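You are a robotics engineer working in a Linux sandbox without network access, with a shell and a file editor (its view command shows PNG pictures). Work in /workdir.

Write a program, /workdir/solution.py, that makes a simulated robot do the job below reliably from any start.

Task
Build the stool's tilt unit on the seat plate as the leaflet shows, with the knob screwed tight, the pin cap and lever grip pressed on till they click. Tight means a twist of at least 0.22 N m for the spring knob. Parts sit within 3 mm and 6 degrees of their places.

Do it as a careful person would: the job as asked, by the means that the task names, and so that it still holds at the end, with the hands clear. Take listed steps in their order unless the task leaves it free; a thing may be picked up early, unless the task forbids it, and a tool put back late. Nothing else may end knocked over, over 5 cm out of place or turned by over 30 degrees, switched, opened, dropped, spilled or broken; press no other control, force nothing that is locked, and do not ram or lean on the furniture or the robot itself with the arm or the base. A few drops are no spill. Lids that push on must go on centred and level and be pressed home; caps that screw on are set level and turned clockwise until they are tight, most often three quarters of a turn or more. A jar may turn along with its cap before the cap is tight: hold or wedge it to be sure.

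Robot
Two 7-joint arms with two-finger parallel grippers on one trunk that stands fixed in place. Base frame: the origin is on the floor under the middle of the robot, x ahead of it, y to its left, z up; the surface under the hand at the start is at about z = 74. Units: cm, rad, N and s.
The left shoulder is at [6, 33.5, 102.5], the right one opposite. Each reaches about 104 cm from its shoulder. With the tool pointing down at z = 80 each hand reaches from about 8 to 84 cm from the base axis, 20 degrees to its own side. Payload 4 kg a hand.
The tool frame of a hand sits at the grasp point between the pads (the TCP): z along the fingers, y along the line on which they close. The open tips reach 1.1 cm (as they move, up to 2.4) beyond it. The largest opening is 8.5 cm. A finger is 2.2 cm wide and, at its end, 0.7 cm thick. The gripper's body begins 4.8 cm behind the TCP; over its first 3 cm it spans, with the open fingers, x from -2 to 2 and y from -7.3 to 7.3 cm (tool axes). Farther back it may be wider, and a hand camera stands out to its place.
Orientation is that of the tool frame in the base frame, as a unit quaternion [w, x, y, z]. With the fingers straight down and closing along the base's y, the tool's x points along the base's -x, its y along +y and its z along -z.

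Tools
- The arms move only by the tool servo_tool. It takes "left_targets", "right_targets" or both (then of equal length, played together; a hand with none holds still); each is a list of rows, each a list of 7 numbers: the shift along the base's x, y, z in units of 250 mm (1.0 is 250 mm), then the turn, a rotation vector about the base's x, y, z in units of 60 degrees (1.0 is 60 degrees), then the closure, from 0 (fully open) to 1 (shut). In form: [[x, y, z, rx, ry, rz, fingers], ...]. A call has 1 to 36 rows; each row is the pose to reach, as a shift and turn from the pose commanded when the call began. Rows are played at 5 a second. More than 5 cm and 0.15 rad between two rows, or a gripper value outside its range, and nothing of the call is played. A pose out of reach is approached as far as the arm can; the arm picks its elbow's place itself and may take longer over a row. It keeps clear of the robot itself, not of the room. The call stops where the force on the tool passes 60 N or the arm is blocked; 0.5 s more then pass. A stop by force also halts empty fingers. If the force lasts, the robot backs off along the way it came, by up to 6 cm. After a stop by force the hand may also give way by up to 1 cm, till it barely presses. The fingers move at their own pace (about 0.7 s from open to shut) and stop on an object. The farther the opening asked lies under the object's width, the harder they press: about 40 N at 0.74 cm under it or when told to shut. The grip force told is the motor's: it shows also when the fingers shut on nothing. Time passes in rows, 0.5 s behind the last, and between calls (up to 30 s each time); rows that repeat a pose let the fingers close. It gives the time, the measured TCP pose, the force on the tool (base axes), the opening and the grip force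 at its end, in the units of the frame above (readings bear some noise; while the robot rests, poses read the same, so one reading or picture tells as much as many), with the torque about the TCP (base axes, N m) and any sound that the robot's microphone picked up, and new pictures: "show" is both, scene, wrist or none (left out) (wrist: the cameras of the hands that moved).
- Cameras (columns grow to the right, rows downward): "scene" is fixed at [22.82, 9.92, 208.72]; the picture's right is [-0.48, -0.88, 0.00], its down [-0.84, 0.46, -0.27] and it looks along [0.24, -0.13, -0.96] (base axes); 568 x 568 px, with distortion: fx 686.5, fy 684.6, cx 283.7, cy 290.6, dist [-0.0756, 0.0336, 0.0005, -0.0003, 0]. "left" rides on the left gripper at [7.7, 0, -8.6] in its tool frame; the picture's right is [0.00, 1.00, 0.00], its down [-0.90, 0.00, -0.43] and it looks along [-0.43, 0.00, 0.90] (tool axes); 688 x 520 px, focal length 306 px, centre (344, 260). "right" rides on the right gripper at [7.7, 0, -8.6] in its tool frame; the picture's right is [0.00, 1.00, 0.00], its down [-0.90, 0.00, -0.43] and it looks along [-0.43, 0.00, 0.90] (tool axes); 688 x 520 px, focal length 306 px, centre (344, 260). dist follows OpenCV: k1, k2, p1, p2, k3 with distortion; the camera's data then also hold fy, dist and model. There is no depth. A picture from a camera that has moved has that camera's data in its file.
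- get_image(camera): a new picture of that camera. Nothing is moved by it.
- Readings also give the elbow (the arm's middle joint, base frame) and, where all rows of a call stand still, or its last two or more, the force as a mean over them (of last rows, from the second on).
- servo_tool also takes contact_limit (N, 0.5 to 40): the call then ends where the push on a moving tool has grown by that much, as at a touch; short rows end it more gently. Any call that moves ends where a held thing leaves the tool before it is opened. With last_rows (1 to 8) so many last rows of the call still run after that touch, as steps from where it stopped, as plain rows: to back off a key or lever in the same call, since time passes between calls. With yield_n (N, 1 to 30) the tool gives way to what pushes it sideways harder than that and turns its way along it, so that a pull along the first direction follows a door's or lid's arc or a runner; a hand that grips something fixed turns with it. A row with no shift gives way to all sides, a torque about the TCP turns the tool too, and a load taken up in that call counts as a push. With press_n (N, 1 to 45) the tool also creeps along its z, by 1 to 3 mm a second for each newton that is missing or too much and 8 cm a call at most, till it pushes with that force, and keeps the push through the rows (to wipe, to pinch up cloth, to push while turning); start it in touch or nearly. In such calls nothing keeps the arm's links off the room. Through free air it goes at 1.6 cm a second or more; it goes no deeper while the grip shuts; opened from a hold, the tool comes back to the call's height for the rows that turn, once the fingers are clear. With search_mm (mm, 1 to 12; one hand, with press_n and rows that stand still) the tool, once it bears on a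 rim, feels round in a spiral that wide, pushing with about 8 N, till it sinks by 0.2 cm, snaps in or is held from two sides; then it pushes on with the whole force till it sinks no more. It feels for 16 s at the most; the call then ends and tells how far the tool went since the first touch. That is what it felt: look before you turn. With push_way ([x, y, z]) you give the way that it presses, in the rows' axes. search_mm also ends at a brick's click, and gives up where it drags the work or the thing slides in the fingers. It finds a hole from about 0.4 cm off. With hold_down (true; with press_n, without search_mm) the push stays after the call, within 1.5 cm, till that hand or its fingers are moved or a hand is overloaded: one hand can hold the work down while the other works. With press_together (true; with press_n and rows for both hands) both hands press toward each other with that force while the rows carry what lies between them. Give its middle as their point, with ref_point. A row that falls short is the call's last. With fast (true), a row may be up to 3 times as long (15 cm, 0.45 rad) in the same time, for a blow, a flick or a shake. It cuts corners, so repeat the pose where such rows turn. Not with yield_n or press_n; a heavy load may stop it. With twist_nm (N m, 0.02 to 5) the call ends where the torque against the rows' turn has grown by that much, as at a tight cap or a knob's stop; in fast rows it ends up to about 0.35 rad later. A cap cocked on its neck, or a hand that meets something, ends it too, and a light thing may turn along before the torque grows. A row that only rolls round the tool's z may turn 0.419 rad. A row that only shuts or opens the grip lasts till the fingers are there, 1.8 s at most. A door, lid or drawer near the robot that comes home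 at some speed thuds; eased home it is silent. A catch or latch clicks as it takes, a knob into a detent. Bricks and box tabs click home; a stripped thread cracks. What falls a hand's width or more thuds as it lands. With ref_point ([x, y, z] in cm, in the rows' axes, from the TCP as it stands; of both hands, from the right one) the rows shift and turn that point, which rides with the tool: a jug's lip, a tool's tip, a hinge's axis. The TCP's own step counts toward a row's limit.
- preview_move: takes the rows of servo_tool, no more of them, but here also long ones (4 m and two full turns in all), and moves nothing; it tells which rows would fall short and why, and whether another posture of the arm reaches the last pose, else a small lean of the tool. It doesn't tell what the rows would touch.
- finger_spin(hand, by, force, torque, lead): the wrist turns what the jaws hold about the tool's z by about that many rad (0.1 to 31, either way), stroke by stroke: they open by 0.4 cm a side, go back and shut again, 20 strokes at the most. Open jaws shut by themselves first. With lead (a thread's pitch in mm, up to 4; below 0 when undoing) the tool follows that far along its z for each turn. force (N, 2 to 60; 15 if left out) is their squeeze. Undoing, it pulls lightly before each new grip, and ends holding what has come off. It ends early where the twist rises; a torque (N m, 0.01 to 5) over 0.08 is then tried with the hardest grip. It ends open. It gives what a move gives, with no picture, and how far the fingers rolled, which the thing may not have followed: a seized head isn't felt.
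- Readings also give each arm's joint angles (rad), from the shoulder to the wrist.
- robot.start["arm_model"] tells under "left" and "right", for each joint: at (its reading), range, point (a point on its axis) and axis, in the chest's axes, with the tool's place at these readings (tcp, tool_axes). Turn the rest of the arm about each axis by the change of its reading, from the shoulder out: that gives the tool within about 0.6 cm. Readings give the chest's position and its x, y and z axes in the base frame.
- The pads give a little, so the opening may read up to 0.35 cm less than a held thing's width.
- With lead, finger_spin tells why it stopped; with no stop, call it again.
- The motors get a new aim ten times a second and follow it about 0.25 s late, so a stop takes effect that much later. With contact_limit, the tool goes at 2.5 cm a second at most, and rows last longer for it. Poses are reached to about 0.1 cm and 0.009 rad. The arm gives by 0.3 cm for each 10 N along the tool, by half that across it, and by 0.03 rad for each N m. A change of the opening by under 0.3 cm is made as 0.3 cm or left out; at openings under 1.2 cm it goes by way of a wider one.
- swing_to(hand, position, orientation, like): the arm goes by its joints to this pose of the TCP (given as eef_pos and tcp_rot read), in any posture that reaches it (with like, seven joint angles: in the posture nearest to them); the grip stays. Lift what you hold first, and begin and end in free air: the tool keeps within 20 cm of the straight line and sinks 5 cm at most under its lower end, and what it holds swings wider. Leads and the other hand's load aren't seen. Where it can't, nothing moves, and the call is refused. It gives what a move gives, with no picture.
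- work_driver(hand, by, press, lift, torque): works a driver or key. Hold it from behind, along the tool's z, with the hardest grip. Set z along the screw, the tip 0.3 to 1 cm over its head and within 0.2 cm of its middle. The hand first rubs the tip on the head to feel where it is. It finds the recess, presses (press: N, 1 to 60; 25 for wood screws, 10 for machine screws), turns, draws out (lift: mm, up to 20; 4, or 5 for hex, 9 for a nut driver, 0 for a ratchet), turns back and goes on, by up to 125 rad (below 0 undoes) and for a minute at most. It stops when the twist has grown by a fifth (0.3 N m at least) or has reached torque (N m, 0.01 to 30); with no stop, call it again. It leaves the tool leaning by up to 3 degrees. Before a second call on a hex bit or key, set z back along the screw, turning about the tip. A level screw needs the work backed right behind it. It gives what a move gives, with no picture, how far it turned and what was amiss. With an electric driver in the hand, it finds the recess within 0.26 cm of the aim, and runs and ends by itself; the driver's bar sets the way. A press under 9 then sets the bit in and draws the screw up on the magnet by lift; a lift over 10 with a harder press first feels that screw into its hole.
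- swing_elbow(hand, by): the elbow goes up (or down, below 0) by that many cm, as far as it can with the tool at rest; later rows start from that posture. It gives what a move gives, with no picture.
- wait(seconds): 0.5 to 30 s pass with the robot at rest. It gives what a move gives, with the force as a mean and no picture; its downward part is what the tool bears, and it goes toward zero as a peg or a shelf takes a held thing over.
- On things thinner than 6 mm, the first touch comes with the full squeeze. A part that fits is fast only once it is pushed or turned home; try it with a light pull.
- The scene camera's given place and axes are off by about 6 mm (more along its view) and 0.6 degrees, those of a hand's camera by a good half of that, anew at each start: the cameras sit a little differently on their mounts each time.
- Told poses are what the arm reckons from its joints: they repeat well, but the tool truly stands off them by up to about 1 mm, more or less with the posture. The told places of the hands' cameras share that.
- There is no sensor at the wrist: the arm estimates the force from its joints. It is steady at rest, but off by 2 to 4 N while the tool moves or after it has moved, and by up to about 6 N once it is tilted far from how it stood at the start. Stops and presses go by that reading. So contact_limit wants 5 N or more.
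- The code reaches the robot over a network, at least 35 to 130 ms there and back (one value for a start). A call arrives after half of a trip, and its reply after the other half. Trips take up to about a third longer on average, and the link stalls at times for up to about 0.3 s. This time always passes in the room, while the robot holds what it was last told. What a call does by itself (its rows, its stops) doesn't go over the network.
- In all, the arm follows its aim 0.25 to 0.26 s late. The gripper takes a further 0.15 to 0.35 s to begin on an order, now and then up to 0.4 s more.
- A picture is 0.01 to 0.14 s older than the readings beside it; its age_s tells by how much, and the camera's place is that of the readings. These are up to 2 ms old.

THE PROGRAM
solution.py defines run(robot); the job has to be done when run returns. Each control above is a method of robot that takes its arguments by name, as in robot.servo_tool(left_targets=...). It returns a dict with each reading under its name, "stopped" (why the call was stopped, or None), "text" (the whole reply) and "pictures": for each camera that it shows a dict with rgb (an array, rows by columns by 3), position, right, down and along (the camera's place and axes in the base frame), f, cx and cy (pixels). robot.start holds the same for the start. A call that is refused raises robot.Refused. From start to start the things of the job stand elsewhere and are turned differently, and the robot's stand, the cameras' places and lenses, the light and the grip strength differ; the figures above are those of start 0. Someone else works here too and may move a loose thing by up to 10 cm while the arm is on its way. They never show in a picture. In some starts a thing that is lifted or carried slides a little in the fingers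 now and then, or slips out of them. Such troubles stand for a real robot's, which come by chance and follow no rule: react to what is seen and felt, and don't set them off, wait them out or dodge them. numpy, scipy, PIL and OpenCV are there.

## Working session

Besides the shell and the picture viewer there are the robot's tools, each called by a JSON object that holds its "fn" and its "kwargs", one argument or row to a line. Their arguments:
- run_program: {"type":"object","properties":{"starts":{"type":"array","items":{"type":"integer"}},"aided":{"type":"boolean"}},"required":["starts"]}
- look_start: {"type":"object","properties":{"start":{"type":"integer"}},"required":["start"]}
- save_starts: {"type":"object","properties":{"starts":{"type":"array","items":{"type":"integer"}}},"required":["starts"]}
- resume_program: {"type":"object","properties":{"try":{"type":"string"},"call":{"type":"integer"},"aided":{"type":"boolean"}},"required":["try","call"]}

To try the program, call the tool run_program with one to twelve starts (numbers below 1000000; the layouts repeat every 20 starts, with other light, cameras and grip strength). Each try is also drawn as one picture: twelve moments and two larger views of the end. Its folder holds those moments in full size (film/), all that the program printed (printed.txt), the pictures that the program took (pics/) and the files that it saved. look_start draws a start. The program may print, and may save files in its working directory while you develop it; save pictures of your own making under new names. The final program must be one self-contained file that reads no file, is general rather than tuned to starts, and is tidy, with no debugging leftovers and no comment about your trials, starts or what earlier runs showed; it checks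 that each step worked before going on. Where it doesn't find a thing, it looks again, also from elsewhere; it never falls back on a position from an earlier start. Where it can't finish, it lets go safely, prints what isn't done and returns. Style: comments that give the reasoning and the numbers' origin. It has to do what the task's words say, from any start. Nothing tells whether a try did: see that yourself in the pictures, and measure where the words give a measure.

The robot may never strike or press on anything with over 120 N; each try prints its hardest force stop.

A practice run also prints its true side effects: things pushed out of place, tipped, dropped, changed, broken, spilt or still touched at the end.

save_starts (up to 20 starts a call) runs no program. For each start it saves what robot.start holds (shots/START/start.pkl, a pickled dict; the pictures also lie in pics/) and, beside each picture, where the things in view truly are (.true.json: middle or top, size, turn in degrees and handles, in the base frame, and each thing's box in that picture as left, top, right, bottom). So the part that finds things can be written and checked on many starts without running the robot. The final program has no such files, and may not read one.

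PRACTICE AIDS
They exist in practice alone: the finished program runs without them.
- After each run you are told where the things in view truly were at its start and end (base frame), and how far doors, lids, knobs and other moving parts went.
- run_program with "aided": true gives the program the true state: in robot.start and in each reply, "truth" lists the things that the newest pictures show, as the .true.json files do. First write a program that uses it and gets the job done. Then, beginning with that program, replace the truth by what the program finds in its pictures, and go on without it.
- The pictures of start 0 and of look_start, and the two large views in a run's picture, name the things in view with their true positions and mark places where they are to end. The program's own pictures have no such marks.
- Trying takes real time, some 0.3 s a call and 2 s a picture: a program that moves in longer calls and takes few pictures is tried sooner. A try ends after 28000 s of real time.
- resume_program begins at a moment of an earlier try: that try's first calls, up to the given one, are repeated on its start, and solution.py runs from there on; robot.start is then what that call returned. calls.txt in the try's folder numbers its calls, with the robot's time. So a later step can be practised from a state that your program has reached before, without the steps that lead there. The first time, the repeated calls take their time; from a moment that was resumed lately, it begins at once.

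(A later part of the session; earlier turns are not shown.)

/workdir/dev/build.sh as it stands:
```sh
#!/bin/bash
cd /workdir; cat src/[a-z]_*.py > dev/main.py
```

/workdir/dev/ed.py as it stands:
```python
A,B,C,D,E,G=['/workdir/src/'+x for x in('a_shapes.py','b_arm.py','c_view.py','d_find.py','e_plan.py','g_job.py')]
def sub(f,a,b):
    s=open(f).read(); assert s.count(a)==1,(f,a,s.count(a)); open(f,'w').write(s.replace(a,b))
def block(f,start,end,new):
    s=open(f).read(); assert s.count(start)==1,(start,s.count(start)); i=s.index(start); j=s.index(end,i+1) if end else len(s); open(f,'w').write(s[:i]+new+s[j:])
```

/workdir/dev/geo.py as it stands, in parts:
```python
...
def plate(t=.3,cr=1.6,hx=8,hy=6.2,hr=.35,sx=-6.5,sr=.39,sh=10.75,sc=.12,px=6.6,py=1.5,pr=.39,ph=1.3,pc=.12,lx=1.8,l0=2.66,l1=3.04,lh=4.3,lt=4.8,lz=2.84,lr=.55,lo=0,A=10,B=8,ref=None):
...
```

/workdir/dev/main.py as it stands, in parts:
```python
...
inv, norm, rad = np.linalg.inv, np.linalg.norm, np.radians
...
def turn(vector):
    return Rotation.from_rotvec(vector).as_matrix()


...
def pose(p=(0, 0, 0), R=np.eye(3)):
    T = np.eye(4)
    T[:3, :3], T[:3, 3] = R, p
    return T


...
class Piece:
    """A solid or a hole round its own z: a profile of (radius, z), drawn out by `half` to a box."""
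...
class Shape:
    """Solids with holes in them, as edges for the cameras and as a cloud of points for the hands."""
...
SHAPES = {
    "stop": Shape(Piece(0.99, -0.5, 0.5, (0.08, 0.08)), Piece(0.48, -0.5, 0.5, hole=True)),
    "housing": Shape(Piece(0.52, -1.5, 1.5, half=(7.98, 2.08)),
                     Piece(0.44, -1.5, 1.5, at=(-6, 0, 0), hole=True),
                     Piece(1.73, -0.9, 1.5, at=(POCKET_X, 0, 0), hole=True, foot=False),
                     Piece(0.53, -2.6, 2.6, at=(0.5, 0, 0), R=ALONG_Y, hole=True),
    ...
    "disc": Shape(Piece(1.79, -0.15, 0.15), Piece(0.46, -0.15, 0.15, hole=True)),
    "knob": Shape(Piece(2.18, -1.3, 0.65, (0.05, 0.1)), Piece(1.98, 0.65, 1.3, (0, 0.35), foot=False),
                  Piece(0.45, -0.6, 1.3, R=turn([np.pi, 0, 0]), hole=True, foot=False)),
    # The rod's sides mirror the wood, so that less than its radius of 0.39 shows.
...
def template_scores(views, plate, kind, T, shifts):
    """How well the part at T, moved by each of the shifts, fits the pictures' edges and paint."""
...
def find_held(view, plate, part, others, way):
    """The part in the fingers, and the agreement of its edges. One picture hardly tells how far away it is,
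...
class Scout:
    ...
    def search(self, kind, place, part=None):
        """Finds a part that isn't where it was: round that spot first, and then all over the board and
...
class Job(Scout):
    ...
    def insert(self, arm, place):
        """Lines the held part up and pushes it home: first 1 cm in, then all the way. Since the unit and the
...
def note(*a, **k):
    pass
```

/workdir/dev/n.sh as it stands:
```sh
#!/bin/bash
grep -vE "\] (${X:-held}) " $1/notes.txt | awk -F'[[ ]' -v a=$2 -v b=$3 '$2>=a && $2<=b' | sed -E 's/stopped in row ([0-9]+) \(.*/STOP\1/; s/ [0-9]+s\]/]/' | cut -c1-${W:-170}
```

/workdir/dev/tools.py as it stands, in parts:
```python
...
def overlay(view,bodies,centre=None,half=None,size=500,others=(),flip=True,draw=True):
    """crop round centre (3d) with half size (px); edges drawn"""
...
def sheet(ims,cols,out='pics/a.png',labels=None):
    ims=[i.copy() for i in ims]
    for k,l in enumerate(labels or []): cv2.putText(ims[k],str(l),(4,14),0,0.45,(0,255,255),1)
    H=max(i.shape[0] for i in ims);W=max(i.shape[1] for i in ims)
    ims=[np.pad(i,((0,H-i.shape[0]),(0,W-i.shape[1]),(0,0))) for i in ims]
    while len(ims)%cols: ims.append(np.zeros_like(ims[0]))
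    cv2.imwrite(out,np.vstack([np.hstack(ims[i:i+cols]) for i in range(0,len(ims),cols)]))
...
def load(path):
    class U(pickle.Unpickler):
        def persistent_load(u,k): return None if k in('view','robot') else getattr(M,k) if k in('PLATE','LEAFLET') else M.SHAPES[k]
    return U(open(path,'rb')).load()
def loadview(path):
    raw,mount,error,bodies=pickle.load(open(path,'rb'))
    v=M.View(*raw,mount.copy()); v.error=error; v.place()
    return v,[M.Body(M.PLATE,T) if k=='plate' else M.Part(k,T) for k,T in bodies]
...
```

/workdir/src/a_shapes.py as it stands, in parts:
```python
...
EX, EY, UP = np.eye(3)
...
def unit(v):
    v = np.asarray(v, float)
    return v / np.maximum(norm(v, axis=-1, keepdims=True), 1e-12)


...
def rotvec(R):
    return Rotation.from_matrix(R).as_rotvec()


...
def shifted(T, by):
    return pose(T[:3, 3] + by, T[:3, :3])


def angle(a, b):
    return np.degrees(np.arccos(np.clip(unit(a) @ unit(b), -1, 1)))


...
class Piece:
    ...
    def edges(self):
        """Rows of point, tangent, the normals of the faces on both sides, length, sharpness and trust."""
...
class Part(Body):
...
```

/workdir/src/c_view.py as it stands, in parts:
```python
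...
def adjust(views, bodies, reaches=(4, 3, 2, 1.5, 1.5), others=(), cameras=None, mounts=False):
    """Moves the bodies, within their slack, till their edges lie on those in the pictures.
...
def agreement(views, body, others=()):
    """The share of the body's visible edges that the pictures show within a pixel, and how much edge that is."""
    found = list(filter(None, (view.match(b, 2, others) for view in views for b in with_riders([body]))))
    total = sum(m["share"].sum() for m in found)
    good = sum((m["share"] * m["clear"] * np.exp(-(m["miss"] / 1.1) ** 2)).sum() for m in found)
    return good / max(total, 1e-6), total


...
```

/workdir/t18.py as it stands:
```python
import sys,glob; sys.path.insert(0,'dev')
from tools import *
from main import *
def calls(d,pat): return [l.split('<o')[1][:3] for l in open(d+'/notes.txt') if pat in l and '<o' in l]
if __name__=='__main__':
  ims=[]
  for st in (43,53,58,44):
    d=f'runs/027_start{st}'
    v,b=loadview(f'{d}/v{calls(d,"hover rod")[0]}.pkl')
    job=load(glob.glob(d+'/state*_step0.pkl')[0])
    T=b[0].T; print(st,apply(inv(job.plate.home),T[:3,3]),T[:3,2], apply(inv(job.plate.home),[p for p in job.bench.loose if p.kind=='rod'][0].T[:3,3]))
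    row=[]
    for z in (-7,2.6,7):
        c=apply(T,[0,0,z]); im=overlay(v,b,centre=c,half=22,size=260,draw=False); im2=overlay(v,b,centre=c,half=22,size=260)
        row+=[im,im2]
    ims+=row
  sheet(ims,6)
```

View /workdir/pics/a.png

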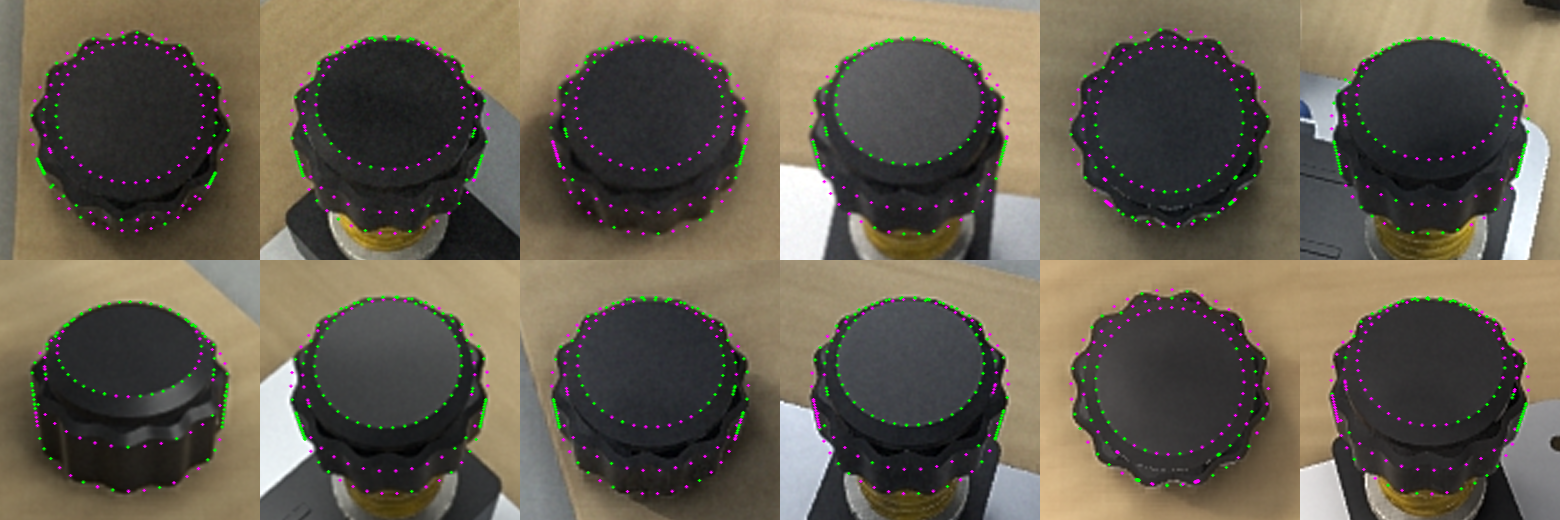

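```bash
cd /workdir; cat > /tmp/e.py <<'EOF'
import sys; sys.path.insert(0,'dev')
from ed import *
sub(A,'''    "knob": Shape(Piece(2.18, -1.3, 0.65, (0.05, 0.1)), Piece(1.98, 0.65, 1.3, (0, 0.35), foot=False),
''','''    # The knob's twelve lobes are taken as round, at their mean radius.
    "knob": Shape(Piece(2.24, -1.3, 0.52, (0.3, 0), trust=(0.4, 0.4)), Piece(1.92, 0.52, 1.34, (0, 0.33), foot=False),
''')
EOF
python /tmp/e.py; dev/build.sh
cat > t22.py <<'EOF'
"""held views with their priors"""
import sys,glob; sys.path.insert(0,'dev')
from tools import *
import main as M
from main import *
def held_views(pat='runs/02[67]_start*',kinds=None):
    for d in sorted(glob.glob(pat)):
        job=None; last=''
        for l in open(d+'/notes.txt'):
            m=re.search(r'sight (\w+) in hand \[(.*?)\] \[(.*?)\] ([\d.]+) short ([-\d.]+) <o(\d+)>',l)
            if m and (not kinds or m[1] in kinds):
                job=job or load(glob.glob(d+'/state*_step0.pkl')[0])
                v,b=loadview(f'{d}/v{m[6]}.pkl'); b[1].home=job.plate.home
                G=inv(v.tool)@b[0].T; dp,dr=(np.array(m[k].split(),float) for k in(2,3))
                G0=pose(G[:3,3]-dp,turn(-rad(dr))@G[:3,:3])
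                yield dict(run=d.split('start')[-1],call=m[6],kind=m[1],view=v,bodies=b,prior=v.tool@G0,score=float(m[4]),short=float(m[5]),dp=dp,dr=dr,after=last)
            if '] held' not in l and '] unit' not in l: last=l.split('] ')[1].split()[0] if '] ' in l else ''
if __name__=='__main__':
    S={}
    for h in held_views():
        S.setdefault(h['kind'],[]).append(h['score'])
        if norm(h['dp'])>0.25 or norm(h['dr'])>2 or h['score']<0.42: print(h['run'],h['call'],h['kind'],h['after'],h['dp'],h['dr'],h['score'],h['short'])
    for k,s in S.items(): print(k,len(s),np.percentile(s,[0,10,50,90]))
EOF
python t22.py
```

```text
40 463 rod back [-0.01 -0.05 -0.02] [0.03 0.21 0.18] 0.4 6.86
42 065 stop in [-0.11 -0.02 -0.09] [-0.01 -0.02 -0.01] 0.39 -0.23
42 189 housing carried [ 0.14  0.   -0.28] [-0.17  0.25 -0.01] 0.9 11.96
45 301 spring in [ 0.15 -0.   -0.17] [-0.08 -2.17 -0.02] 0.72 4.62
43 148 housing carried [-0.07  0.04  0.31] [-0.25  4.51 -0.12] 0.9 11.73
43 301 disc carried [ 0.42  0.02 -1.34] [-0.1   7.39  0.19] 0.48 5.69
43 306 disc in [-0.02 -0.01 -0.02] [ 0.09 -0.25  0.02] 0.4 2.61
43 311 disc in [-0.02 -0.02 -0.02] [ 0.09 -0.29  0.02] 0.4 2.58
43 316 disc in [-0.02 -0.02 -0.01] [ 0.07 -0.2   0.01] 0.4 2.56
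43 326 disc in [-0.05  0.02  0.09] [-0.04 10.7  -0.07] 0.57 2.44
43 422 knob sight [-0.01  0.01  0.01] [ 0.02  0.55 -0.01] 0.41 1.33
43 425 knob in [-0.02  0.04 -0.02] [-0.05  0.56 -0.  ] 0.41 -0.02
43 449 rod back [-0.01 -0.07 -0.01] [0.02 0.61 0.16] 0.36 6.85
43 457 rod in [-1.63  0.01  0.44] [ -0.18 -16.12  -0.72] 0.64 -1.47
43 459 rod sight [0.11 0.01 0.29] [-0.02  0.1  -0.13] 0.63 -0.83
44 350 rod sight [-0.02  0.   -0.04] [-0.05  0.84 -0.26] 0.38 4.79
44 353 rod in [ 0.01 -0.01 -0.  ] [0.02 0.06 0.05] 0.39 2.99
46 387 knob sight [-0.  0.  0.] [-0.03  0.44  0.01] 0.4 1.33
47 426 rod back [ 0.02 -0.02  0.02] [0.03 1.1  0.18] 0.36 6.74
47 428 rod sight [ 0.01 -0.04  0.  ] [0.03 0.02 0.19] 0.38 4.84
47 431 rod in [ 0.01 -0.01  0.01] [0.01 0.23 0.04] 0.39 3.0
48 193 cap back [-0.03 -0.01 -0.09] [-0.02  9.09  0.04] 0.71 3.79
48 355 knob steady [-0.03 -0.01 -0.06] [0.05 1.43 0.02] 0.41 3.23
48 388 rod sight [ 0.   -0.01 -0.  ] [-0.01  0.07 -0.09] 0.38 4.81
48 391 rod in [ 0.   -0.02 -0.  ] [-0.03 -0.03  0.02] 0.38 4.06
48 393 rod sight [ 0.   -0.02  0.  ] [-0.02 -0.26 -0.1 ] 0.33 4.81
48 396 rod in [ 0.01 -0.01  0.01] [-0.05 -0.09 -0.34] 0.38 4.22
49 309 knob steady [-0.    0.03  0.  ] [ 0.03 -0.09  0.  ] 0.17 3.24
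49 436 rod back [-0.03 -0.06 -0.03] [0.01 1.14 0.24] 0.4 6.87
49 444 rod in [-1.89 -0.03  0.45] [  0.   -16.63   1.28] 0.66 -1.67
51 260 spring carried [-0.01  0.01 -0.06] [-0.11 -2.31  0.06] 0.72 8.4
51 344 knob steady [-0.03 -0.03 -0.01] [0.06 1.14 0.01] 0.37 3.28
51 346 knob sight [-0. -0.  0.] [0.08 0.29 0.01] 0.37 1.36
51 349 knob in [-0.02  0.   -0.01] [ 0.08  1.31 -0.01] 0.36 0.01
51 375 rod sight [0.18 0.02 1.17] [-0.06 11.46 -0.08] 0.65 4.78
53 065 stop carried [-0.17 -0.02  0.24] [ -0.01 -10.5    0.01] 0.72 12.96
53 352 knob sight [-0.   -0.01  0.01] [ 0.11  0.55 -0.01] 0.39 1.29
53 381 rod back [-0.07  0.01 -0.11] [0.11 0.35 0.6 ] 0.29 6.93
53 422 rod back [ 0.01 -0.01  0.02] [-0.08  0.93 -0.35] 0.34 6.94
53 427 rod in [-0.01 -0.01 -0.01] [ 0.02 -0.14  0.12] 0.41 2.86
54 353 rod sight [ 0.   -0.01  0.  ] [-0.04  0.13 -0.2 ] 0.4 4.73
56 477 rod back [-0.02 -0.04 -0.03] [ 0.   -0.65  0.02] 0.38 6.77
58 169 cap back [-0.03 -0.01 -0.09] [ 0.01 10.28 -0.  ] 0.71 3.89
58 368 rod back [-0.05 -0.01 -0.15] [-0.01  0.84 -0.03] 0.36 6.79
58 370 rod sight [ 0.   -0.06 -0.01] [0.07 0.12 0.4 ] 0.37 4.84
58 373 rod in [ 0.02 -0.02  0.01] [0.03 0.02 0.18] 0.37 4.3
58 375 rod sight [ 0.   -0.01  0.01] [-0.01  0.   -0.03] 0.38 5.07
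58 378 rod in [ 0.01 -0.01  0.02] [-0.02  0.1  -0.05] 0.35 4.45
58 380 rod sight [ 0.05 -0.01  0.07] [ 0.03 -0.1   0.14] 0.34 5.15
58 383 rod in [0.04 0.02 0.02] [-0.04  0.51 -0.13] 0.38 4.57
58 385 rod sight [-0.  0.  0.] [0.   0.19 0.02] 0.39 5.17
58 388 rod in [-0.01 -0.02 -0.  ] [ 0.02 -0.05  0.09] 0.38 4.55
58 390 rod sight [ 0.   -0.05  0.  ] [ 0.11 -0.03  0.56] 0.41 5.09
stop 163 [0.39 0.58 0.69 0.77]
housing 60 [0.68  0.799 0.9   0.93 ]
pin 60 [0.57  0.6   0.745 0.791]
cap 45 [0.5   0.554 0.61  0.702]
sleeve 45 [0.59  0.618 0.68  0.79 ]
seat 60 [0.49  0.57  0.66  0.711]
spring 78 [0.51 0.57 0.64 0.7 ]
disc 64 [0.4   0.453 0.71  0.78 ]
knob 48 [0.17  0.397 0.465 0.513]
rod 111 [0.29 0.38 0.47 0.56]
grip 56 [0.72 0.79 0.85 0.91]
```

```bash
cd /workdir; cat > /tmp/e.py <<'EOF'
import sys; sys.path.insert(0,'dev')
from ed import *
block(D,'def find_held(',None,'''def find_held(view, plate, part, others, way, guided):
    """The part in the fingers, and the agreement of its edges. One picture hardly tells how far away it is,
    so a shift across the sight of over 0.3 mm counts as a slide along `way`, in which it was last loaded.
    A part that is `guided` by its stud or hole can't have turned."""
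    ray, closing = unit(part.T[:3, 3] - view.eye), view.tool[:3, 1]
    across, way = unit(np.cross(closing, ray)), unit(way - closing * (way @ closing))
    give = 0.002 if guided or part.kind == "rod" else 0.01  # the picture says little about the thin rod's slope

    def fit(T, depth=0.012, pitch=give):
        held = Part(part.kind, T, (0.1, 0.03, depth, 0.005, pitch, 0.005))
        held.axes = np.c_[across, closing, ray]
        adjust([view], [held], (5, 4, 3, 2, 1.5, 1.5), others)
        return held, agreement([view], held, others)[0]

    near = fit(part.T)
    shift = (near[0].T - part.T)[:3, 3] @ across
    if abs(shift) > 0.03 and abs(way @ across) > 0.3:
        near = fit(shifted(part.T, way * (shift - 0.03 * np.sign(shift)) / (way @ across)))
    # It may also have slid far, or have turned between the pads.
    shifts, fits = np.outer(np.arange(-2, 2.1, 0.1), way), []
    for pitch in [0] if guided else rad(np.arange(-36, 37, 6)):
        T = pose(part.T[:3, 3], turn(pitch * closing) @ part.T[:3, :3])
        scores = template_scores([view], plate, part.kind, T, shifts)
        fits.append(fit(shifted(T, shifts[scores.argmax()]), 0.025, give if guided else 0.05))
    far = max(fits, key=lambda f: f[1])
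    note("held", shift, near[1], far[1], (far[0].T[:3, 3] - part.T[:3, 3]) @ far[0].axes, np.degrees(rotvec(far[0].T[:3, :3] @ part.T[:3, :3].T) @ closing))
    return far if far[1] > near[1] + 0.15 else near
''')
EOF
python /tmp/e.py; dev/build.sh
cat > t23.py <<'EOF'
import sys,glob,time; sys.path.insert(0,'dev')
from t22 import *
last=[None]
M.note=lambda *a,**k: last.__setitem__(0,a)
S={};ims=[];lab=[];t0=time.time();n=0
for h in held_views(kinds=sys.argv[1:]):
    v,b=h['view'],h['bodies']; kind=h['kind']
    way=-UP
    if h['after']=='in': way=b[0].T[:3,2]*(-1 if kind=='pin' else 1 if kind in('rod','cap','grip') else -1)
    run=dict(stop=0.9,housing=9.5,pin=7.4,cap=1.2,sleeve=2.4,seat=6.5,spring=5.7,disc=1.7,knob=0.7,rod=4.2,grip=2.1)[kind]
    p,s=find_held(v,b[1],Part(kind,h['prior']),b[1:],way,h['short']<run-0.3); n+=1
    a=last[0]; S.setdefault(kind,[]).append((a[2],a[3]-a[2]))
    if a[3]>a[2]+0.1 or s<0.4:
        print(h['run'],h['call'],kind,h['after'],'near %.2f far %.2f'%(a[2],a[3]),a[4],'%.0f'%a[5],'| old',h['dp'],h['dr'][1],h['score'],h['short'])
        ims.append(overlay(v,[p],size=260,others=b[1:])); lab.append(f"{h['run']} {h['call']} {s:.2f}")
for k,s in S.items(): s=np.array(s); print(k,len(s),np.percentile(s[:,0],[0,10,50,90]),np.percentile(s[:,1],[50,90,100]))
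print((time.time()-t0)/n)
if ims: sheet(ims[:24],6,labels=lab[:24])
EOF
python t23.py rod knob disc cap
```

```text
40 471 rod in near 0.40 far 0.35 [-0.058 -0.014  0.107] 0 | old [-0.    0.02  0.01] 0.08 0.55 0.09
45 219 cap back near 0.58 far 0.71 [-0.021 -0.029 -0.002] 7 | old [ 0.   -0.03  0.01] 0.68 0.58 3.71
43 198 cap back near 0.54 far 0.69 [-0.076  0.014 -0.055] 11 | old [-0.03  0.02 -0.02] 0.52 0.54 3.77
43 200 cap sight near 0.56 far 0.67 [-0.037 -0.009 -0.002] 10 | old [-0.  0.  0.] 0.45 0.56 1.79
43 301 disc carried near 0.17 far 0.52 [-0.441  0.027 -1.241] 13 | old [ 0.42  0.02 -1.34] 7.39 0.48 5.69
43 303 disc sight near 0.45 far 0.59 [-0.017  0.017  0.2  ] 5 | old [-0.03 -0.   -0.02] 0.18 0.45 2.69
43 306 disc in near 0.40 far 0.53 [-0.009  0.024  0.011] 11 | old [-0.02 -0.01 -0.02] -0.25 0.4 2.61
43 311 disc in near 0.39 far 0.54 [0.016 0.022 0.1  ] 10 | old [-0.02 -0.02 -0.02] -0.29 0.4 2.58
43 313 disc sight near 0.45 far 0.58 [0.042 0.029 0.105] 10 | old [0.02 0.03 0.03] 0.25 0.46 3.19
43 316 disc in near 0.39 far 0.51 [0.01  0.018 0.11 ] 10 | old [-0.02 -0.02 -0.01] -0.2 0.4 2.56
43 321 disc in near 0.44 far 0.55 [0.118 0.051 0.284] 4 | old [ 0. -0.  0.] -0.25 0.44 2.53
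43 326 disc in near 0.41 far 0.56 [0.018 0.02  0.092] 11 | old [-0.05  0.02  0.09] 10.7 0.57 2.44
43 331 disc in near 0.45 far 0.55 [-0.019  0.004 -0.071] 7 | old [-0.   -0.02  0.01] 1.39 0.45 2.36
43 449 rod back near 0.56 far 0.69 [-0.256  0.004 -0.126] 6 | old [-0.01 -0.07 -0.01] 0.61 0.36 6.85
43 467 rod in near 0.39 far 0.23 [ 1.576 -0.013 -1.147] -0 | old [ 0.02 -0.03  0.02] -0.9 0.58 -0.39
43 469 rod sight near 0.39 far 0.37 [ 0.941 -0.024  1.289] -0 | old [0.01 0.01 0.02] -0.82 0.57 -0.42
43 472 rod in near 0.36 far 0.36 [ 0.1    0.023 -0.05 ] 0 | old [ 0.03 -0.01  0.02] -0.77 0.59 -0.3
44 195 cap back near 0.62 far 0.72 [-0.089 -0.01  -0.054] 8 | old [-0.04 -0.01 -0.05] 0.62 0.62 3.78
48 193 cap back near 0.56 far 0.71 [-0.084 -0.011 -0.059] 10 | old [-0.03 -0.01 -0.09] 9.09 0.71 3.79
48 401 rod in near 0.37 far 0.36 [-0.001 -0.015 -0.073] -2 | old [-0.01 -0.02  0.  ] 0.28 0.44 4.27
48 409 rod in near 0.39 far 0.24 [-0.077 -0.028  0.097] 0 | old [ 0.06 -0.04  0.02] 1.19 0.45 0.34
49 168 cap back near 0.62 far 0.73 [-0.099  0.011 -0.054] 9 | old [-0.04  0.02 -0.06] 0.74 0.62 3.76
49 309 knob steady near 0.19 far 0.54 [ 0.778 -0.005  1.338] -1 | old [-0.    0.03  0.  ] -0.09 0.17 3.24
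49 446 rod sight near 0.41 far 0.60 [ 1.33  -0.008  0.937] 0 | old [-0.02  0.   -0.02] 0.19 0.66 -1.11
51 381 rod in near 0.34 far 0.41 [ 0.104  0.034 -0.349] -0 | old [ 0.02 -0.    0.02] 0.26 0.51 -0.21
53 509 rod in near 0.36 far 0.33 [ 0.051 -0.005 -0.059] 0 | old [-0.01 -0.01 -0.02] -0.2 0.53 0.01
55 177 cap back near 0.58 far 0.74 [-0.133  0.004 -0.056] 9 | old [-0.06  0.02 -0.09] 0.64 0.59 3.73
58 169 cap back near 0.48 far 0.72 [-0.079 -0.009 -0.053] 10 | old [-0.03 -0.01 -0.09] 10.28 0.71 3.89
58 274 disc sight near 0.65 far 0.76 [0.084 0.001 0.105] -32 | old [-0.01 -0.   -0.  ] 0.26 0.65 2.1
58 406 rod in near 0.35 far 0.24 [ 1.115  0.016 -1.705] -0 | old [-0.01  0.01 -0.  ] 0.78 0.42 0.39
cap 45 [0.483 0.544 0.612 0.681] [0.033 0.124 0.237]
disc 64 [0.17  0.44  0.708 0.783] [0.012 0.121 0.349]
knob 48 [0.189 0.53  0.585 0.669] [0.003 0.009 0.347]
rod 111 [0.345 0.411 0.518 0.633] [-0.003  0.045  0.188]
0.2134710265629327
```

View /workdir/pics/a.png

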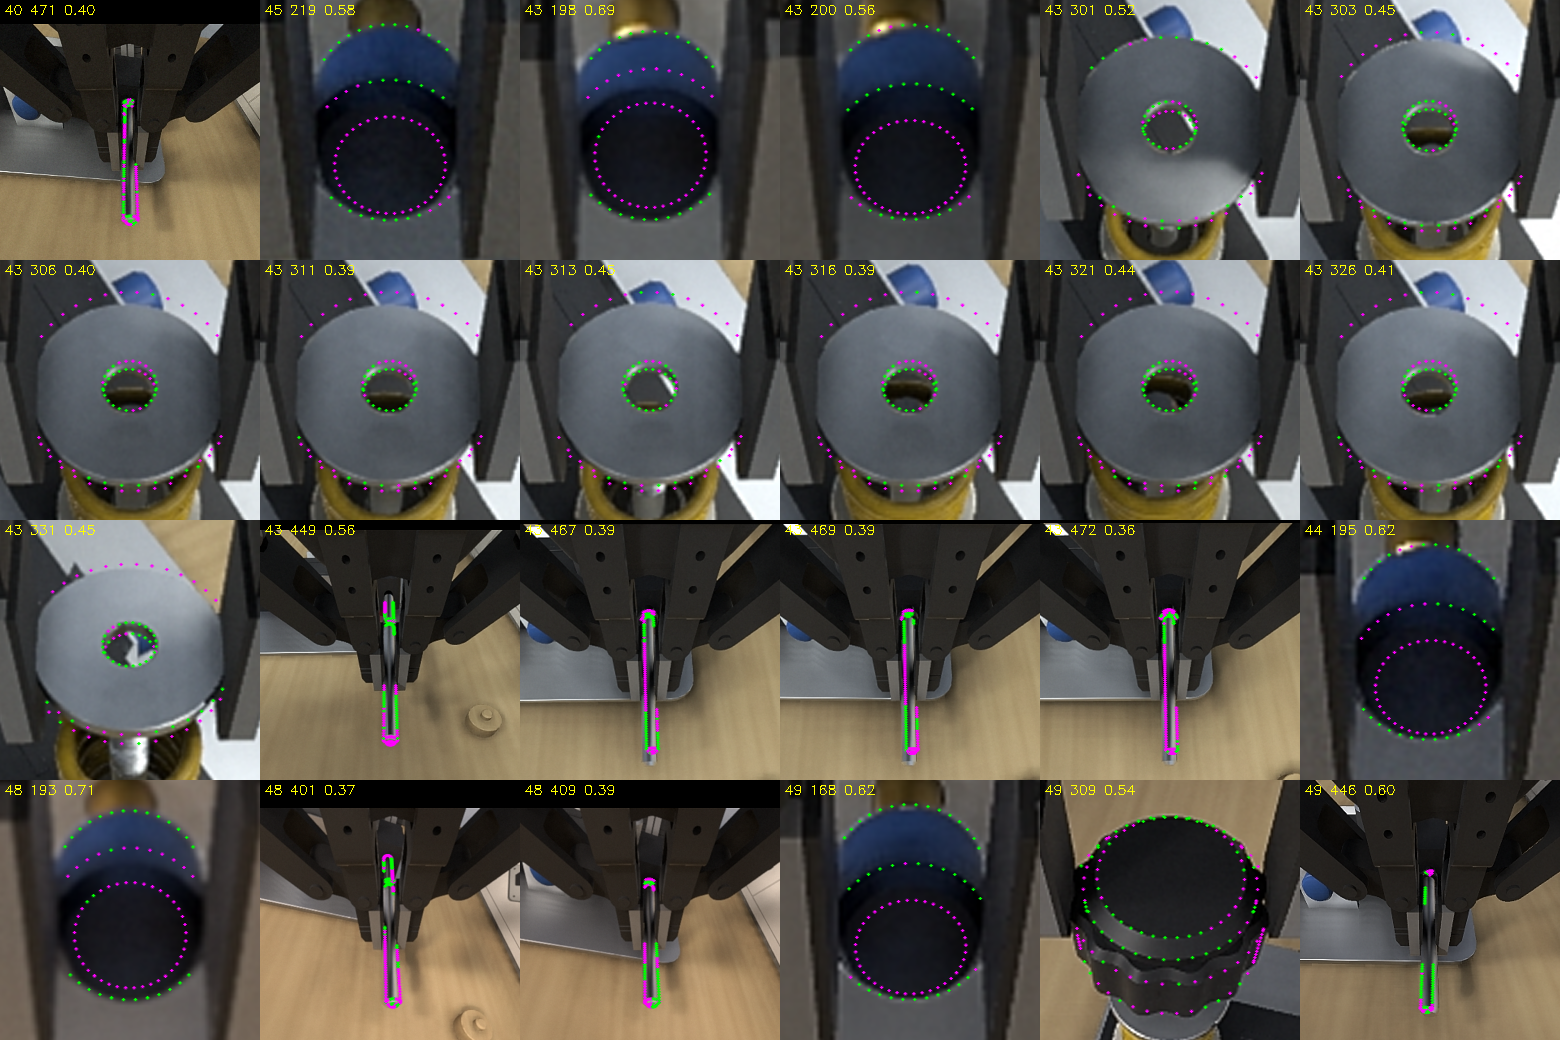

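```bash
cd /workdir; dev/n.sh runs/027_start43 288 304; cat > t24.py <<'EOF'
import sys,glob,time; sys.path.insert(0,'dev')
from t22 import *
ims=[]
for h in held_views('runs/027_start43',['disc']):
    if h['call'] not in('301','306','326'): continue
    v,b=h['view'],h['bodies']
    P=h['prior'] if h['call']=='301' else v.tool@G0
    if h['call']=='301': G0=inv(v.tool)@P
    ims.append(overlay(v,[Part('disc',P)],size=380,half=90))
    closing=v.tool[:3,1]; ray=unit(P[:3,3]-v.eye); across=unit(np.cross(closing,ray)); res=[]
    for pitch in rad(np.arange(-60,61,8)):
      for dep in (-1.5,-0.7,0,0.7):
        T=pose(P[:3,3]+dep*ray,turn(pitch*closing)@P[:3,:3]); sh=np.outer(np.arange(-2,2,0.1),across)
        T=shifted(T,sh[template_scores([v],b[1],'disc',T,sh).argmax()])
        q=Part('disc',T,(0.1,0.05,0.3,0.02,0.1,0.02)); q.axes=np.c_[across,closing,ray]; adjust([v],[q],(5,4,3,2,1.5,1.5),b[1:])
        res.append((agreement([v],q,b[1:])[0],q))
    s,q=max(res,key=lambda r:r[0]); G=inv(v.tool)@q.T
    print(h['call'],s,'prior',G0[:3,3],G0[:3,2],'now',G[:3,3],G[:3,2],angle(G[:3,2],G0[:3,2]),'tool z',v.tool[:3,2],v.raw[2])
    ims.append(overlay(v,[q],size=380,half=90))
sheet(ims,4)
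EOF
python t24.py
```

```text
bash: dev/n.sh: Permission denied
Traceback (most recent call last):
  File "/workdir/t24.py", line 18, in <module>
    print(h['call'],s,'prior',G0[:3,3],G0[:3,2],'now',G[:3,3],G[:3,2],angle(G[:3,2],G0[:3,2]),'tool z',v.tool[:3,2],v.raw[2])
                                                                                                                    ^^^^^
AttributeError: 'View' object has no attribute 'raw'
```

View /workdir/pics/a.png

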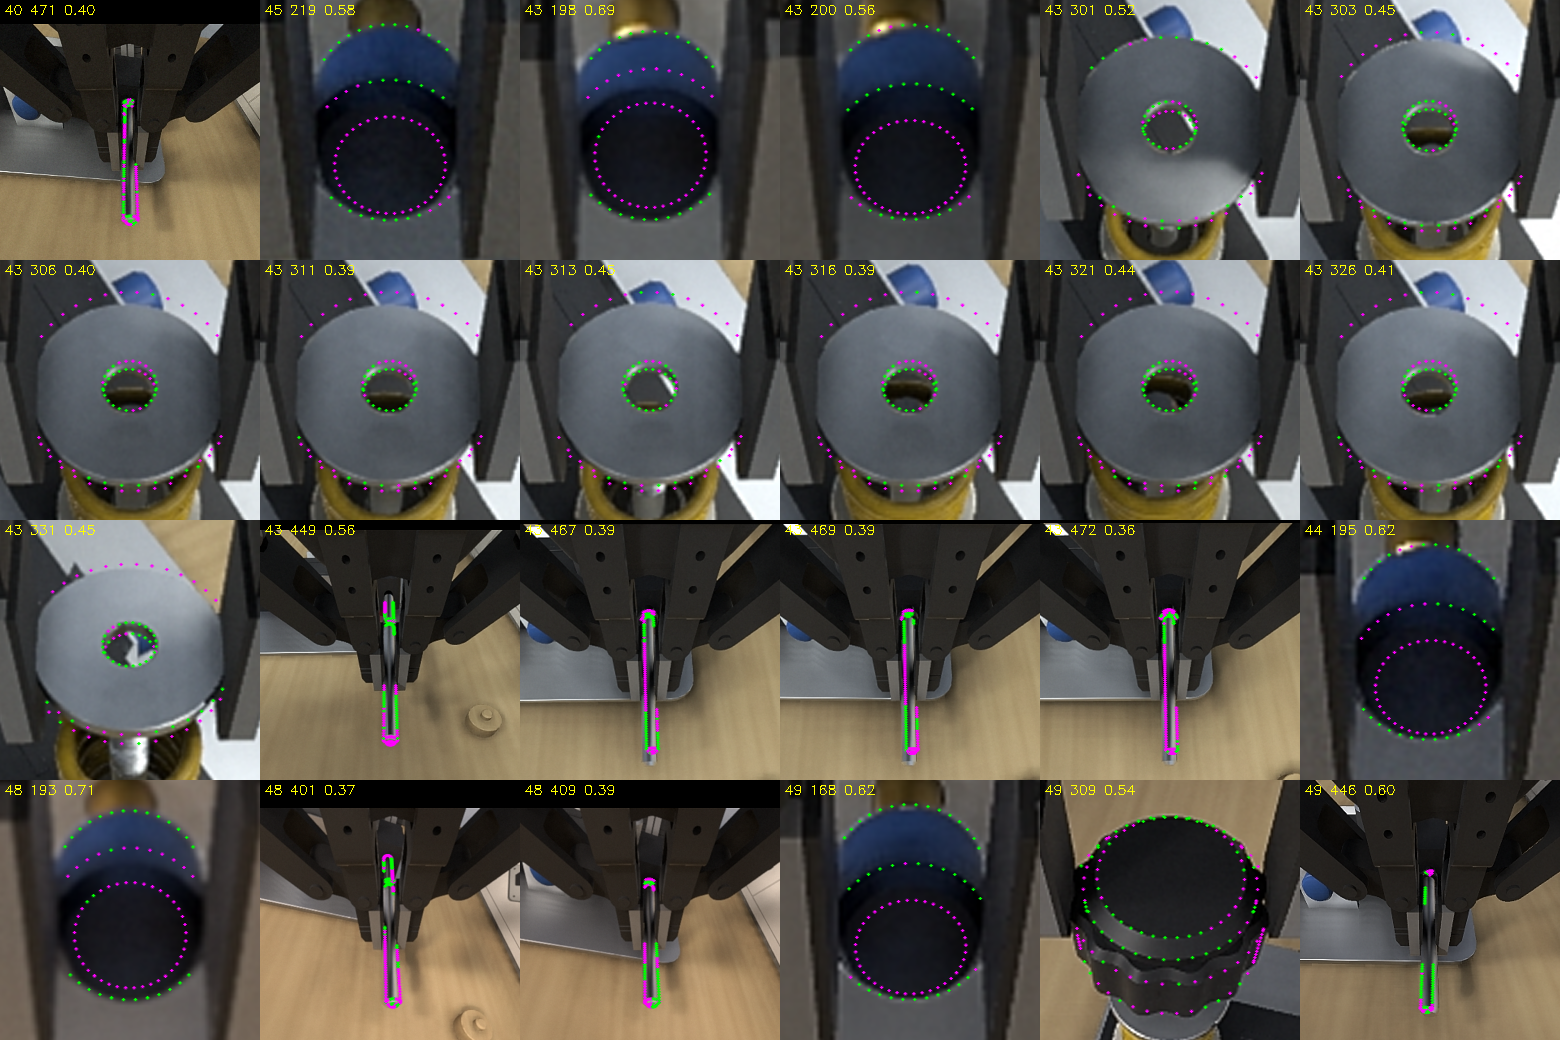

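```bash
cd /workdir; chmod +x dev/*.sh; dev/n.sh runs/027_start43 288 304; sed -i 's/,v.raw\[2\])/)/' t24.py; python t24.py
```

```text
[289] unit 0.76 1 [ 0.26 -0.1 ] -0.17 
[289] placed spring [0.04 0.   0.19] 0.86 0.64 <o289>
[289] == STEP 9 disc 
[289] plan disc right 0.79 [0.   0.   1.54] [ 0.34  0.   -0.94] True 
[293] hover disc [-0.01  0.05 -0.01] 0.9 <o293>
[296] grip 3.48 3.58 38.4 [-2.2  1.4 -1.1] 
[300] carried [ 0.06 -0.02 -0.04] 0.28 [ 0.09  1.19 -1.09  0.73  0.63  1.68  1.88] 
[301] unit 0.75 1 [ 0.27 -0.05] -0.06 
[301] sight disc in hand [ 0.42  0.02 -1.34] [-0.1   7.39  0.19] 0.48 short 5.69 <o301>
[303] unit 0.76 1 [ 0.31 -0.06] -0.01 
[303] sight disc in hand [-0.03 -0.   -0.02] [0.04 0.18 0.01] 0.45 short 2.69 <o303>
301 0.7239678716985563 prior [-0.067  0.003  1.554] [ 0.341  0.002 -0.94 ] now [-0.254  0.035  1.021] [ 0.294 -0.022 -0.955] 3.1245551977458295 tool z [-0.299  0.172 -0.938]
306 0.712179409080357 prior [-0.067  0.003  1.554] [ 0.341  0.002 -0.94 ] now [-0.351  0.027  1.098] [ 0.217 -0.024 -0.976] 7.57814769855927 tool z [-0.177  0.114 -0.978]
326 0.7232781791056601 prior [-0.067  0.003  1.554] [ 0.341  0.002 -0.94 ] now [-0.331  0.029  1.063] [ 0.201 -0.023 -0.979] 8.46082854571587 tool z [-0.186  0.111 -0.976]
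```

View /workdir/pics/a.png

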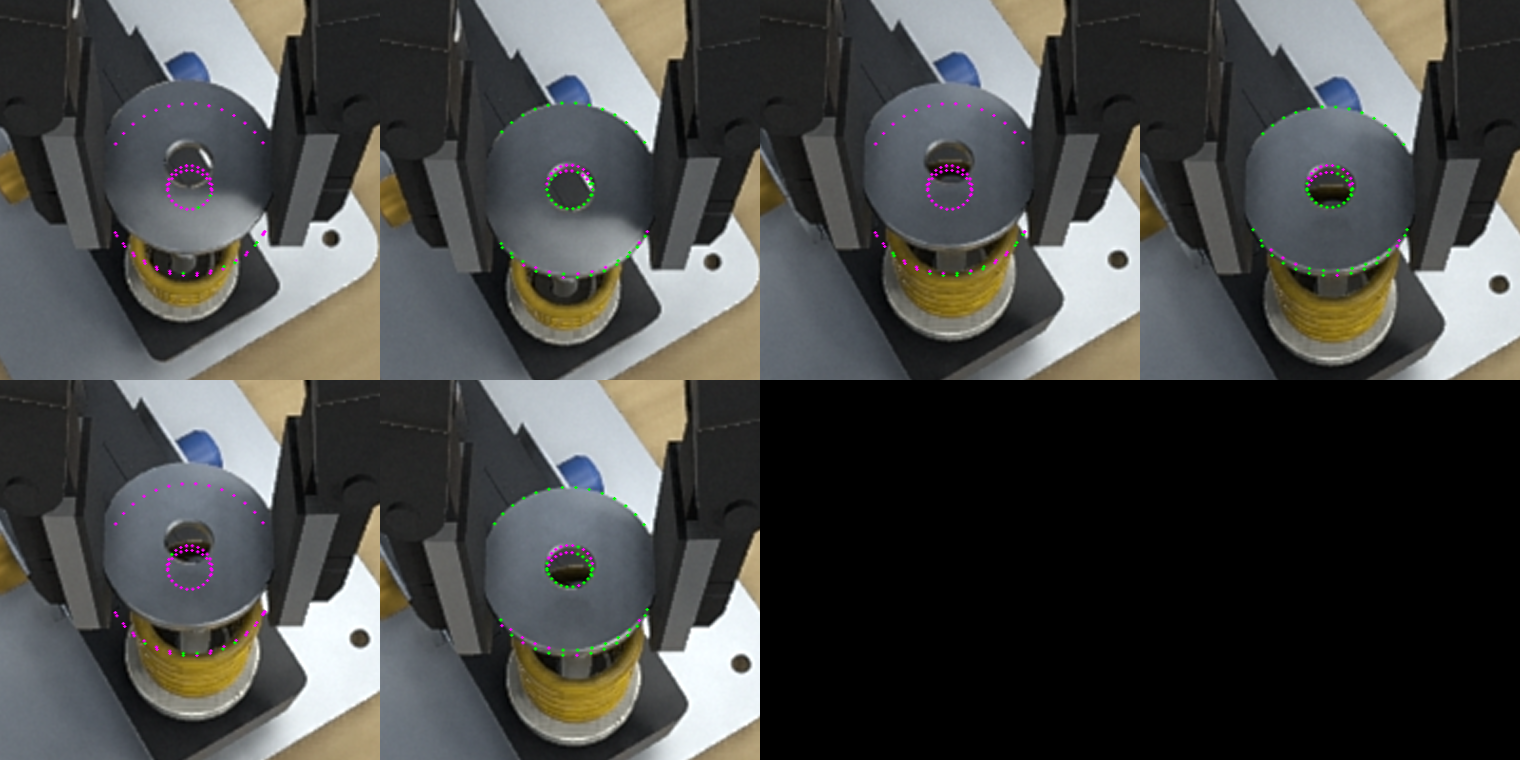

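```bash
cd /workdir; cat > t25.py <<'EOF'
import sys,glob,time; sys.path.insert(0,'dev')
from t22 import *
S={}
for h in held_views(kinds=sys.argv[1:]):
    if h['after'] not in('carried','back','steady'): continue
    v,b=h['view'],h['bodies']; kind=h['kind']; P=h['prior']
    closing=v.tool[:3,1]; ray=unit(P[:3,3]-v.eye); across=unit(np.cross(closing,ray)); out=[]
    for dep,pit in((0.012,0.002),(0.5,0.002),(0.5,0.1)):
        q=Part(kind,h['bodies'][0].T if norm(h['dp'])>0.3 and kind!='rod' else P,(0.1,0.05,dep,0.005,pit,0.005)); q.axes=np.c_[across,closing,ray]; adjust([v],[q],(5,4,3,2,1.5,1.5),b[1:])
        d=(q.T-P)[:3,3]; out+=[d@across,d@ray,np.degrees(rotvec(q.T[:3,:3]@P[:3,:3].T)@closing),agreement([v],q,b[1:])[0]]
    S.setdefault(kind,[]).append(out)
    if abs(out[0])>0.12: print(h['run'],h['call'],kind,np.round(out,2),'gravity across/ray',np.round([-across[2],-ray[2]],2))
for k,s in S.items():
    s=np.array(s); m=np.median(s,0); sd=1.48*np.median(abs(s-m),0)
    print(f'{k:8}{len(s):3}',' | '.join(f'ac {m[i]:.2f}±{sd[i]:.2f} dep {m[i+1]:.2f}±{sd[i+1]:.2f} p {m[i+2]:.1f}±{sd[i+2]:.1f} s {m[i+3]:.2f}' for i in(0,4,8)))
EOF
python t25.py
```

```text
42 056 stop [-0.17  0.   -0.02  0.79 -0.17  0.15 -0.02  0.8  -0.17  0.14 -0.55  0.8 ] gravity across/ray [0.12 0.99]
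42 211 pin [-0.14 -0.   -0.09  0.62 -0.12 -0.15 -0.05  0.57 -0.07  1.79 -4.07  0.52] gravity across/ray [0.95 0.31]
45 255 sleeve [0.13 0.01 0.25 0.62 0.13 0.14 0.26 0.65 0.14 0.15 1.08 0.74] gravity across/ray [0.44 0.9 ]
45 274 seat [ 0.15  0.02  0.09  0.59  0.16  0.23 -0.03  0.67  0.15  0.23 -0.04  0.67] gravity across/ray [0.61 0.79]
43 148 housing [0.2  0.26 4.53 0.9  0.2  0.26 4.54 0.9  0.2  0.26 4.56 0.9 ] gravity across/ray [0.65 0.76]
43 301 disc [-0.46 -1.33  7.39  0.5  -0.47 -0.6   7.37  0.65 -0.47 -0.36  3.04  0.71] gravity across/ray [0.28 0.96]
stop     45 ac -0.04±0.05 dep 0.00±0.00 p 0.0±0.0 s 0.70 | ac -0.04±0.05 dep 0.20±0.10 p -0.0±0.0 s 0.75 | ac -0.04±0.05 dep 0.23±0.12 p -0.3±1.1 s 0.76
housing  15 ac -0.03±0.04 dep -0.01±0.03 p -0.0±0.2 s 0.90 | ac -0.02±0.04 dep -0.01±0.04 p -0.0±0.2 s 0.90 | ac -0.02±0.05 dep -0.01±0.04 p -0.1±0.3 s 0.90
pin      15 ac -0.05±0.03 dep -0.00±0.00 p 0.0±0.1 s 0.76 | ac -0.04±0.04 dep -0.10±0.11 p 0.1±0.1 s 0.74 | ac -0.04±0.02 dep -0.09±0.23 p 0.2±0.8 s 0.77
cap      15 ac -0.04±0.03 dep 0.01±0.00 p 0.0±0.0 s 0.61 | ac -0.04±0.03 dep 0.35±0.06 p 0.0±0.0 s 0.73 | ac -0.05±0.04 dep 0.25±0.05 p 2.5±0.5 s 0.76
sleeve   15 ac -0.01±0.07 dep -0.01±0.01 p 0.0±0.1 s 0.70 | ac -0.01±0.06 dep -0.10±0.07 p 0.0±0.1 s 0.72 | ac -0.01±0.06 dep -0.10±0.10 p 0.0±0.3 s 0.72
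seat     15 ac 0.02±0.04 dep -0.00±0.01 p -0.0±0.0 s 0.65 | ac 0.02±0.04 dep -0.01±0.05 p -0.0±0.0 s 0.66 | ac 0.02±0.03 dep 0.01±0.06 p -0.3±0.3 s 0.67
spring   16 ac -0.02±0.04 dep 0.00±0.01 p -0.1±0.0 s 0.53 | ac -0.02±0.04 dep 0.12±0.12 p -0.1±0.0 s 0.58 | ac -0.02±0.04 dep -0.08±0.15 p -2.3±0.8 s 0.67
disc     16 ac -0.01±0.02 dep 0.01±0.00 p 0.0±0.0 s 0.74 | ac -0.01±0.03 dep 0.08±0.06 p 0.0±0.0 s 0.74 | ac -0.01±0.02 dep 0.07±0.09 p 0.4±2.7 s 0.76
knob     18 ac -0.02±0.05 dep 0.00±0.00 p 0.0±0.0 s 0.56 | ac -0.02±0.04 dep 0.01±0.10 p -0.0±0.0 s 0.57 | ac -0.02±0.05 dep 0.03±0.09 p 0.0±0.8 s 0.58
rod      18 ac -0.02±0.05 dep 0.00±0.00 p 0.0±0.1 s 0.62 | ac -0.01±0.06 dep 0.06±0.09 p -0.0±0.0 s 0.63 | ac -0.01±0.04 dep 0.11±0.18 p -0.3±0.9 s 0.65
grip     19 ac 0.01±0.05 dep -0.00±0.01 p 0.0±0.1 s 0.89 | ac 0.01±0.04 dep -0.01±0.07 p 0.0±0.0 s 0.91 | ac 0.01±0.04 dep -0.05±0.06 p 0.5±0.3 s 0.91
```

```bash
cd /workdir; cat > t26.py <<'EOF'
import sys,glob,time; sys.path.insert(0,'dev')
from t22 import *
from t18 import calls
MOD={'cap':(lambda p:Shape(Piece(p[0],p[1],p[2],(p[3],p[4])),Piece(0.53,-0.4,p[2],hole=True,foot=False)),[0.89,-0.8,0.8,0.28,0.03],[.5,1,1,1,1]),
 'stop':(lambda p:Shape(Piece(p[0],-0.5,p[1],(p[2],p[2])),Piece(p[3],-0.5,p[1],hole=True)),[0.99,0.5,0.08,0.48],[.5,1,1,.5]),
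 'spring':(lambda p:Shape(Piece(p[0],p[1],p[2],(p[3],p[4])),Piece(p[5],p[1],p[2],hole=True,foot=False)),[1.55,-2,1.85,0.3,0.12,1.11],[.5,1,1,1,1,.5]),
 'sleeve':(lambda p:Shape(Piece(p[0],-p[1],p[1],(p[2],p[2])),Piece(p[3],-p[1],p[1],hole=True)),[1.7,2,0.15,1.4],[.5,1,1,.5])}
ims=[]
for kind in sys.argv[1:]:
    make,p,sc=MOD[kind]; p=np.array(p,float); data=[]
    for h in held_views(kinds=[kind]):
        if h['after'] in('carried','back','steady') and norm(h['dp'])<0.2 and len(data)<16:
            v,P=h['view'],h['prior']; closing=v.tool[:3,1]; ray=unit(P[:3,3]-v.eye)
            data.append((v,P,(0.1,0.05,0.005,0.005,0.002,0.005),np.c_[unit(np.cross(closing,ray)),closing,ray],h['bodies'][1:],'h'))
    for d in sorted(glob.glob('runs/02[67]_start*')):
        v,b=loadview(f'{d}/v{calls(d,"hover "+kind)[0]}.pkl')
        if abs(np.sin(2*rad(angle(b[0].T[:3,2],UP))))<0.05: data.append((v,b[0].T,(0.2,0.2,0.005,0.001,0.001,0.02),np.eye(3),[],'o'))
    def ev(p,show=False):
        M.SHAPES[kind]=make(p); R={'h':[],'o':[]}
        for v,T,sl,ax,o,t in data:
            q=Part(kind,T,sl); q.axes=ax; adjust([v],[q],(3,2,1.5),o); R[t].append([agreement([v],q,o)[0],*((q.T-T)[:3,3]@ax)])
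            if show==2 and len(R[t])<=3: ims.append(overlay(v,[q],size=260,others=o))
        if show: print(kind,p.round(3),{t:np.mean(r,0).round(3) for t,r in R.items()},flush=True)
        return np.mean(R['h'],0)[0]+np.mean(R['o'],0)[0]-abs(np.mean(R['h'],0)[1]+0.02)
    best=ev(p,1)
    for st in (0.04,0.02):
        for k in range(len(p)):
            for s in (1,-1):
                while True:
                    q=p.copy(); q[k]+=s*st*sc[k]
                    if abs(q[k])<0.005 or q[k]*p[k]<0: break
                    e=ev(q)
                    if e>best: best,p=e,q
                    else: break
    ev(p,2)
sheet(ims,6)
EOF
time python t26.py cap stop spring sleeve
```

```text
cap [ 0.89 -0.8   0.8   0.28  0.03] {'h': array([ 0.639, -0.042,  0.007,  0.001]), 'o': array([ 0.741, -0.002,  0.018, -0.   ])}
cap [ 0.87 -0.8   0.82  0.3   0.01] {'h': array([ 0.705, -0.034,  0.006,  0.   ]), 'o': array([ 0.746, -0.003, -0.004,  0.   ])}
stop [0.99 0.5  0.08 0.48] {'h': array([ 0.71 , -0.038,  0.004,  0.001]), 'o': array([ 0.665,  0.002,  0.002, -0.   ])}
stop [0.97 0.52 0.06 0.47] {'h': array([ 0.744, -0.034,  0.004,  0.   ]), 'o': array([ 0.707,  0.004,  0.004, -0.   ])}
spring [ 1.55 -2.    1.85  0.3   0.12  1.11] {'h': array([ 0.518, -0.005, -0.001,  0.   ]), 'o': array([ 0.581,  0.001, -0.001, -0.001])}
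spring [ 1.52 -1.92  1.87  0.36  0.02  1.16] {'h': array([0.612, 0.002, 0.008, 0.   ]), 'o': array([ 0.684,  0.004, -0.   , -0.   ])}
sleeve [1.7  2.   0.15 1.4 ] {'h': array([ 0.67 , -0.007,  0.003, -0.002]), 'o': array([ 0.712, -0.   ,  0.001, -0.   ])}
sleeve [1.71 2.   0.13 1.41] {'h': array([ 0.705, -0.014,  0.001, -0.   ]), 'o': array([ 0.703, -0.001,  0.002, -0.001])}
real	0m23.666s
user	0m23.569s
sys	0m0.220s
```

```bash
cd /workdir; sed -i 's/\[1.55,-2,1.85,0.3,0.12,1.11\],\[.5,1,1,1,1,.5\]/[1.52,-2,1.87,0.36,0.02,1.16],[.5,0,1,1,1,.5]/' t26.py; python t26.py spring cap
```

```text
spring [ 1.52 -2.    1.87  0.36  0.02  1.16] {'h': array([0.598, 0.001, 0.007, 0.   ]), 'o': array([ 0.686,  0.005,  0.001, -0.   ])}
spring [ 1.52 -2.    1.83  0.42  0.02  1.16] {'h': array([ 0.61 , -0.   ,  0.006, -0.   ]), 'o': array([ 0.685,  0.004, -0.001,  0.   ])}
cap [ 0.89 -0.8   0.8   0.28  0.03] {'h': array([ 0.639, -0.042,  0.007,  0.001]), 'o': array([ 0.741, -0.002,  0.018, -0.   ])}
cap [ 0.87 -0.8   0.82  0.3   0.01] {'h': array([ 0.705, -0.034,  0.006,  0.   ]), 'o': array([ 0.746, -0.003, -0.004,  0.   ])}
```

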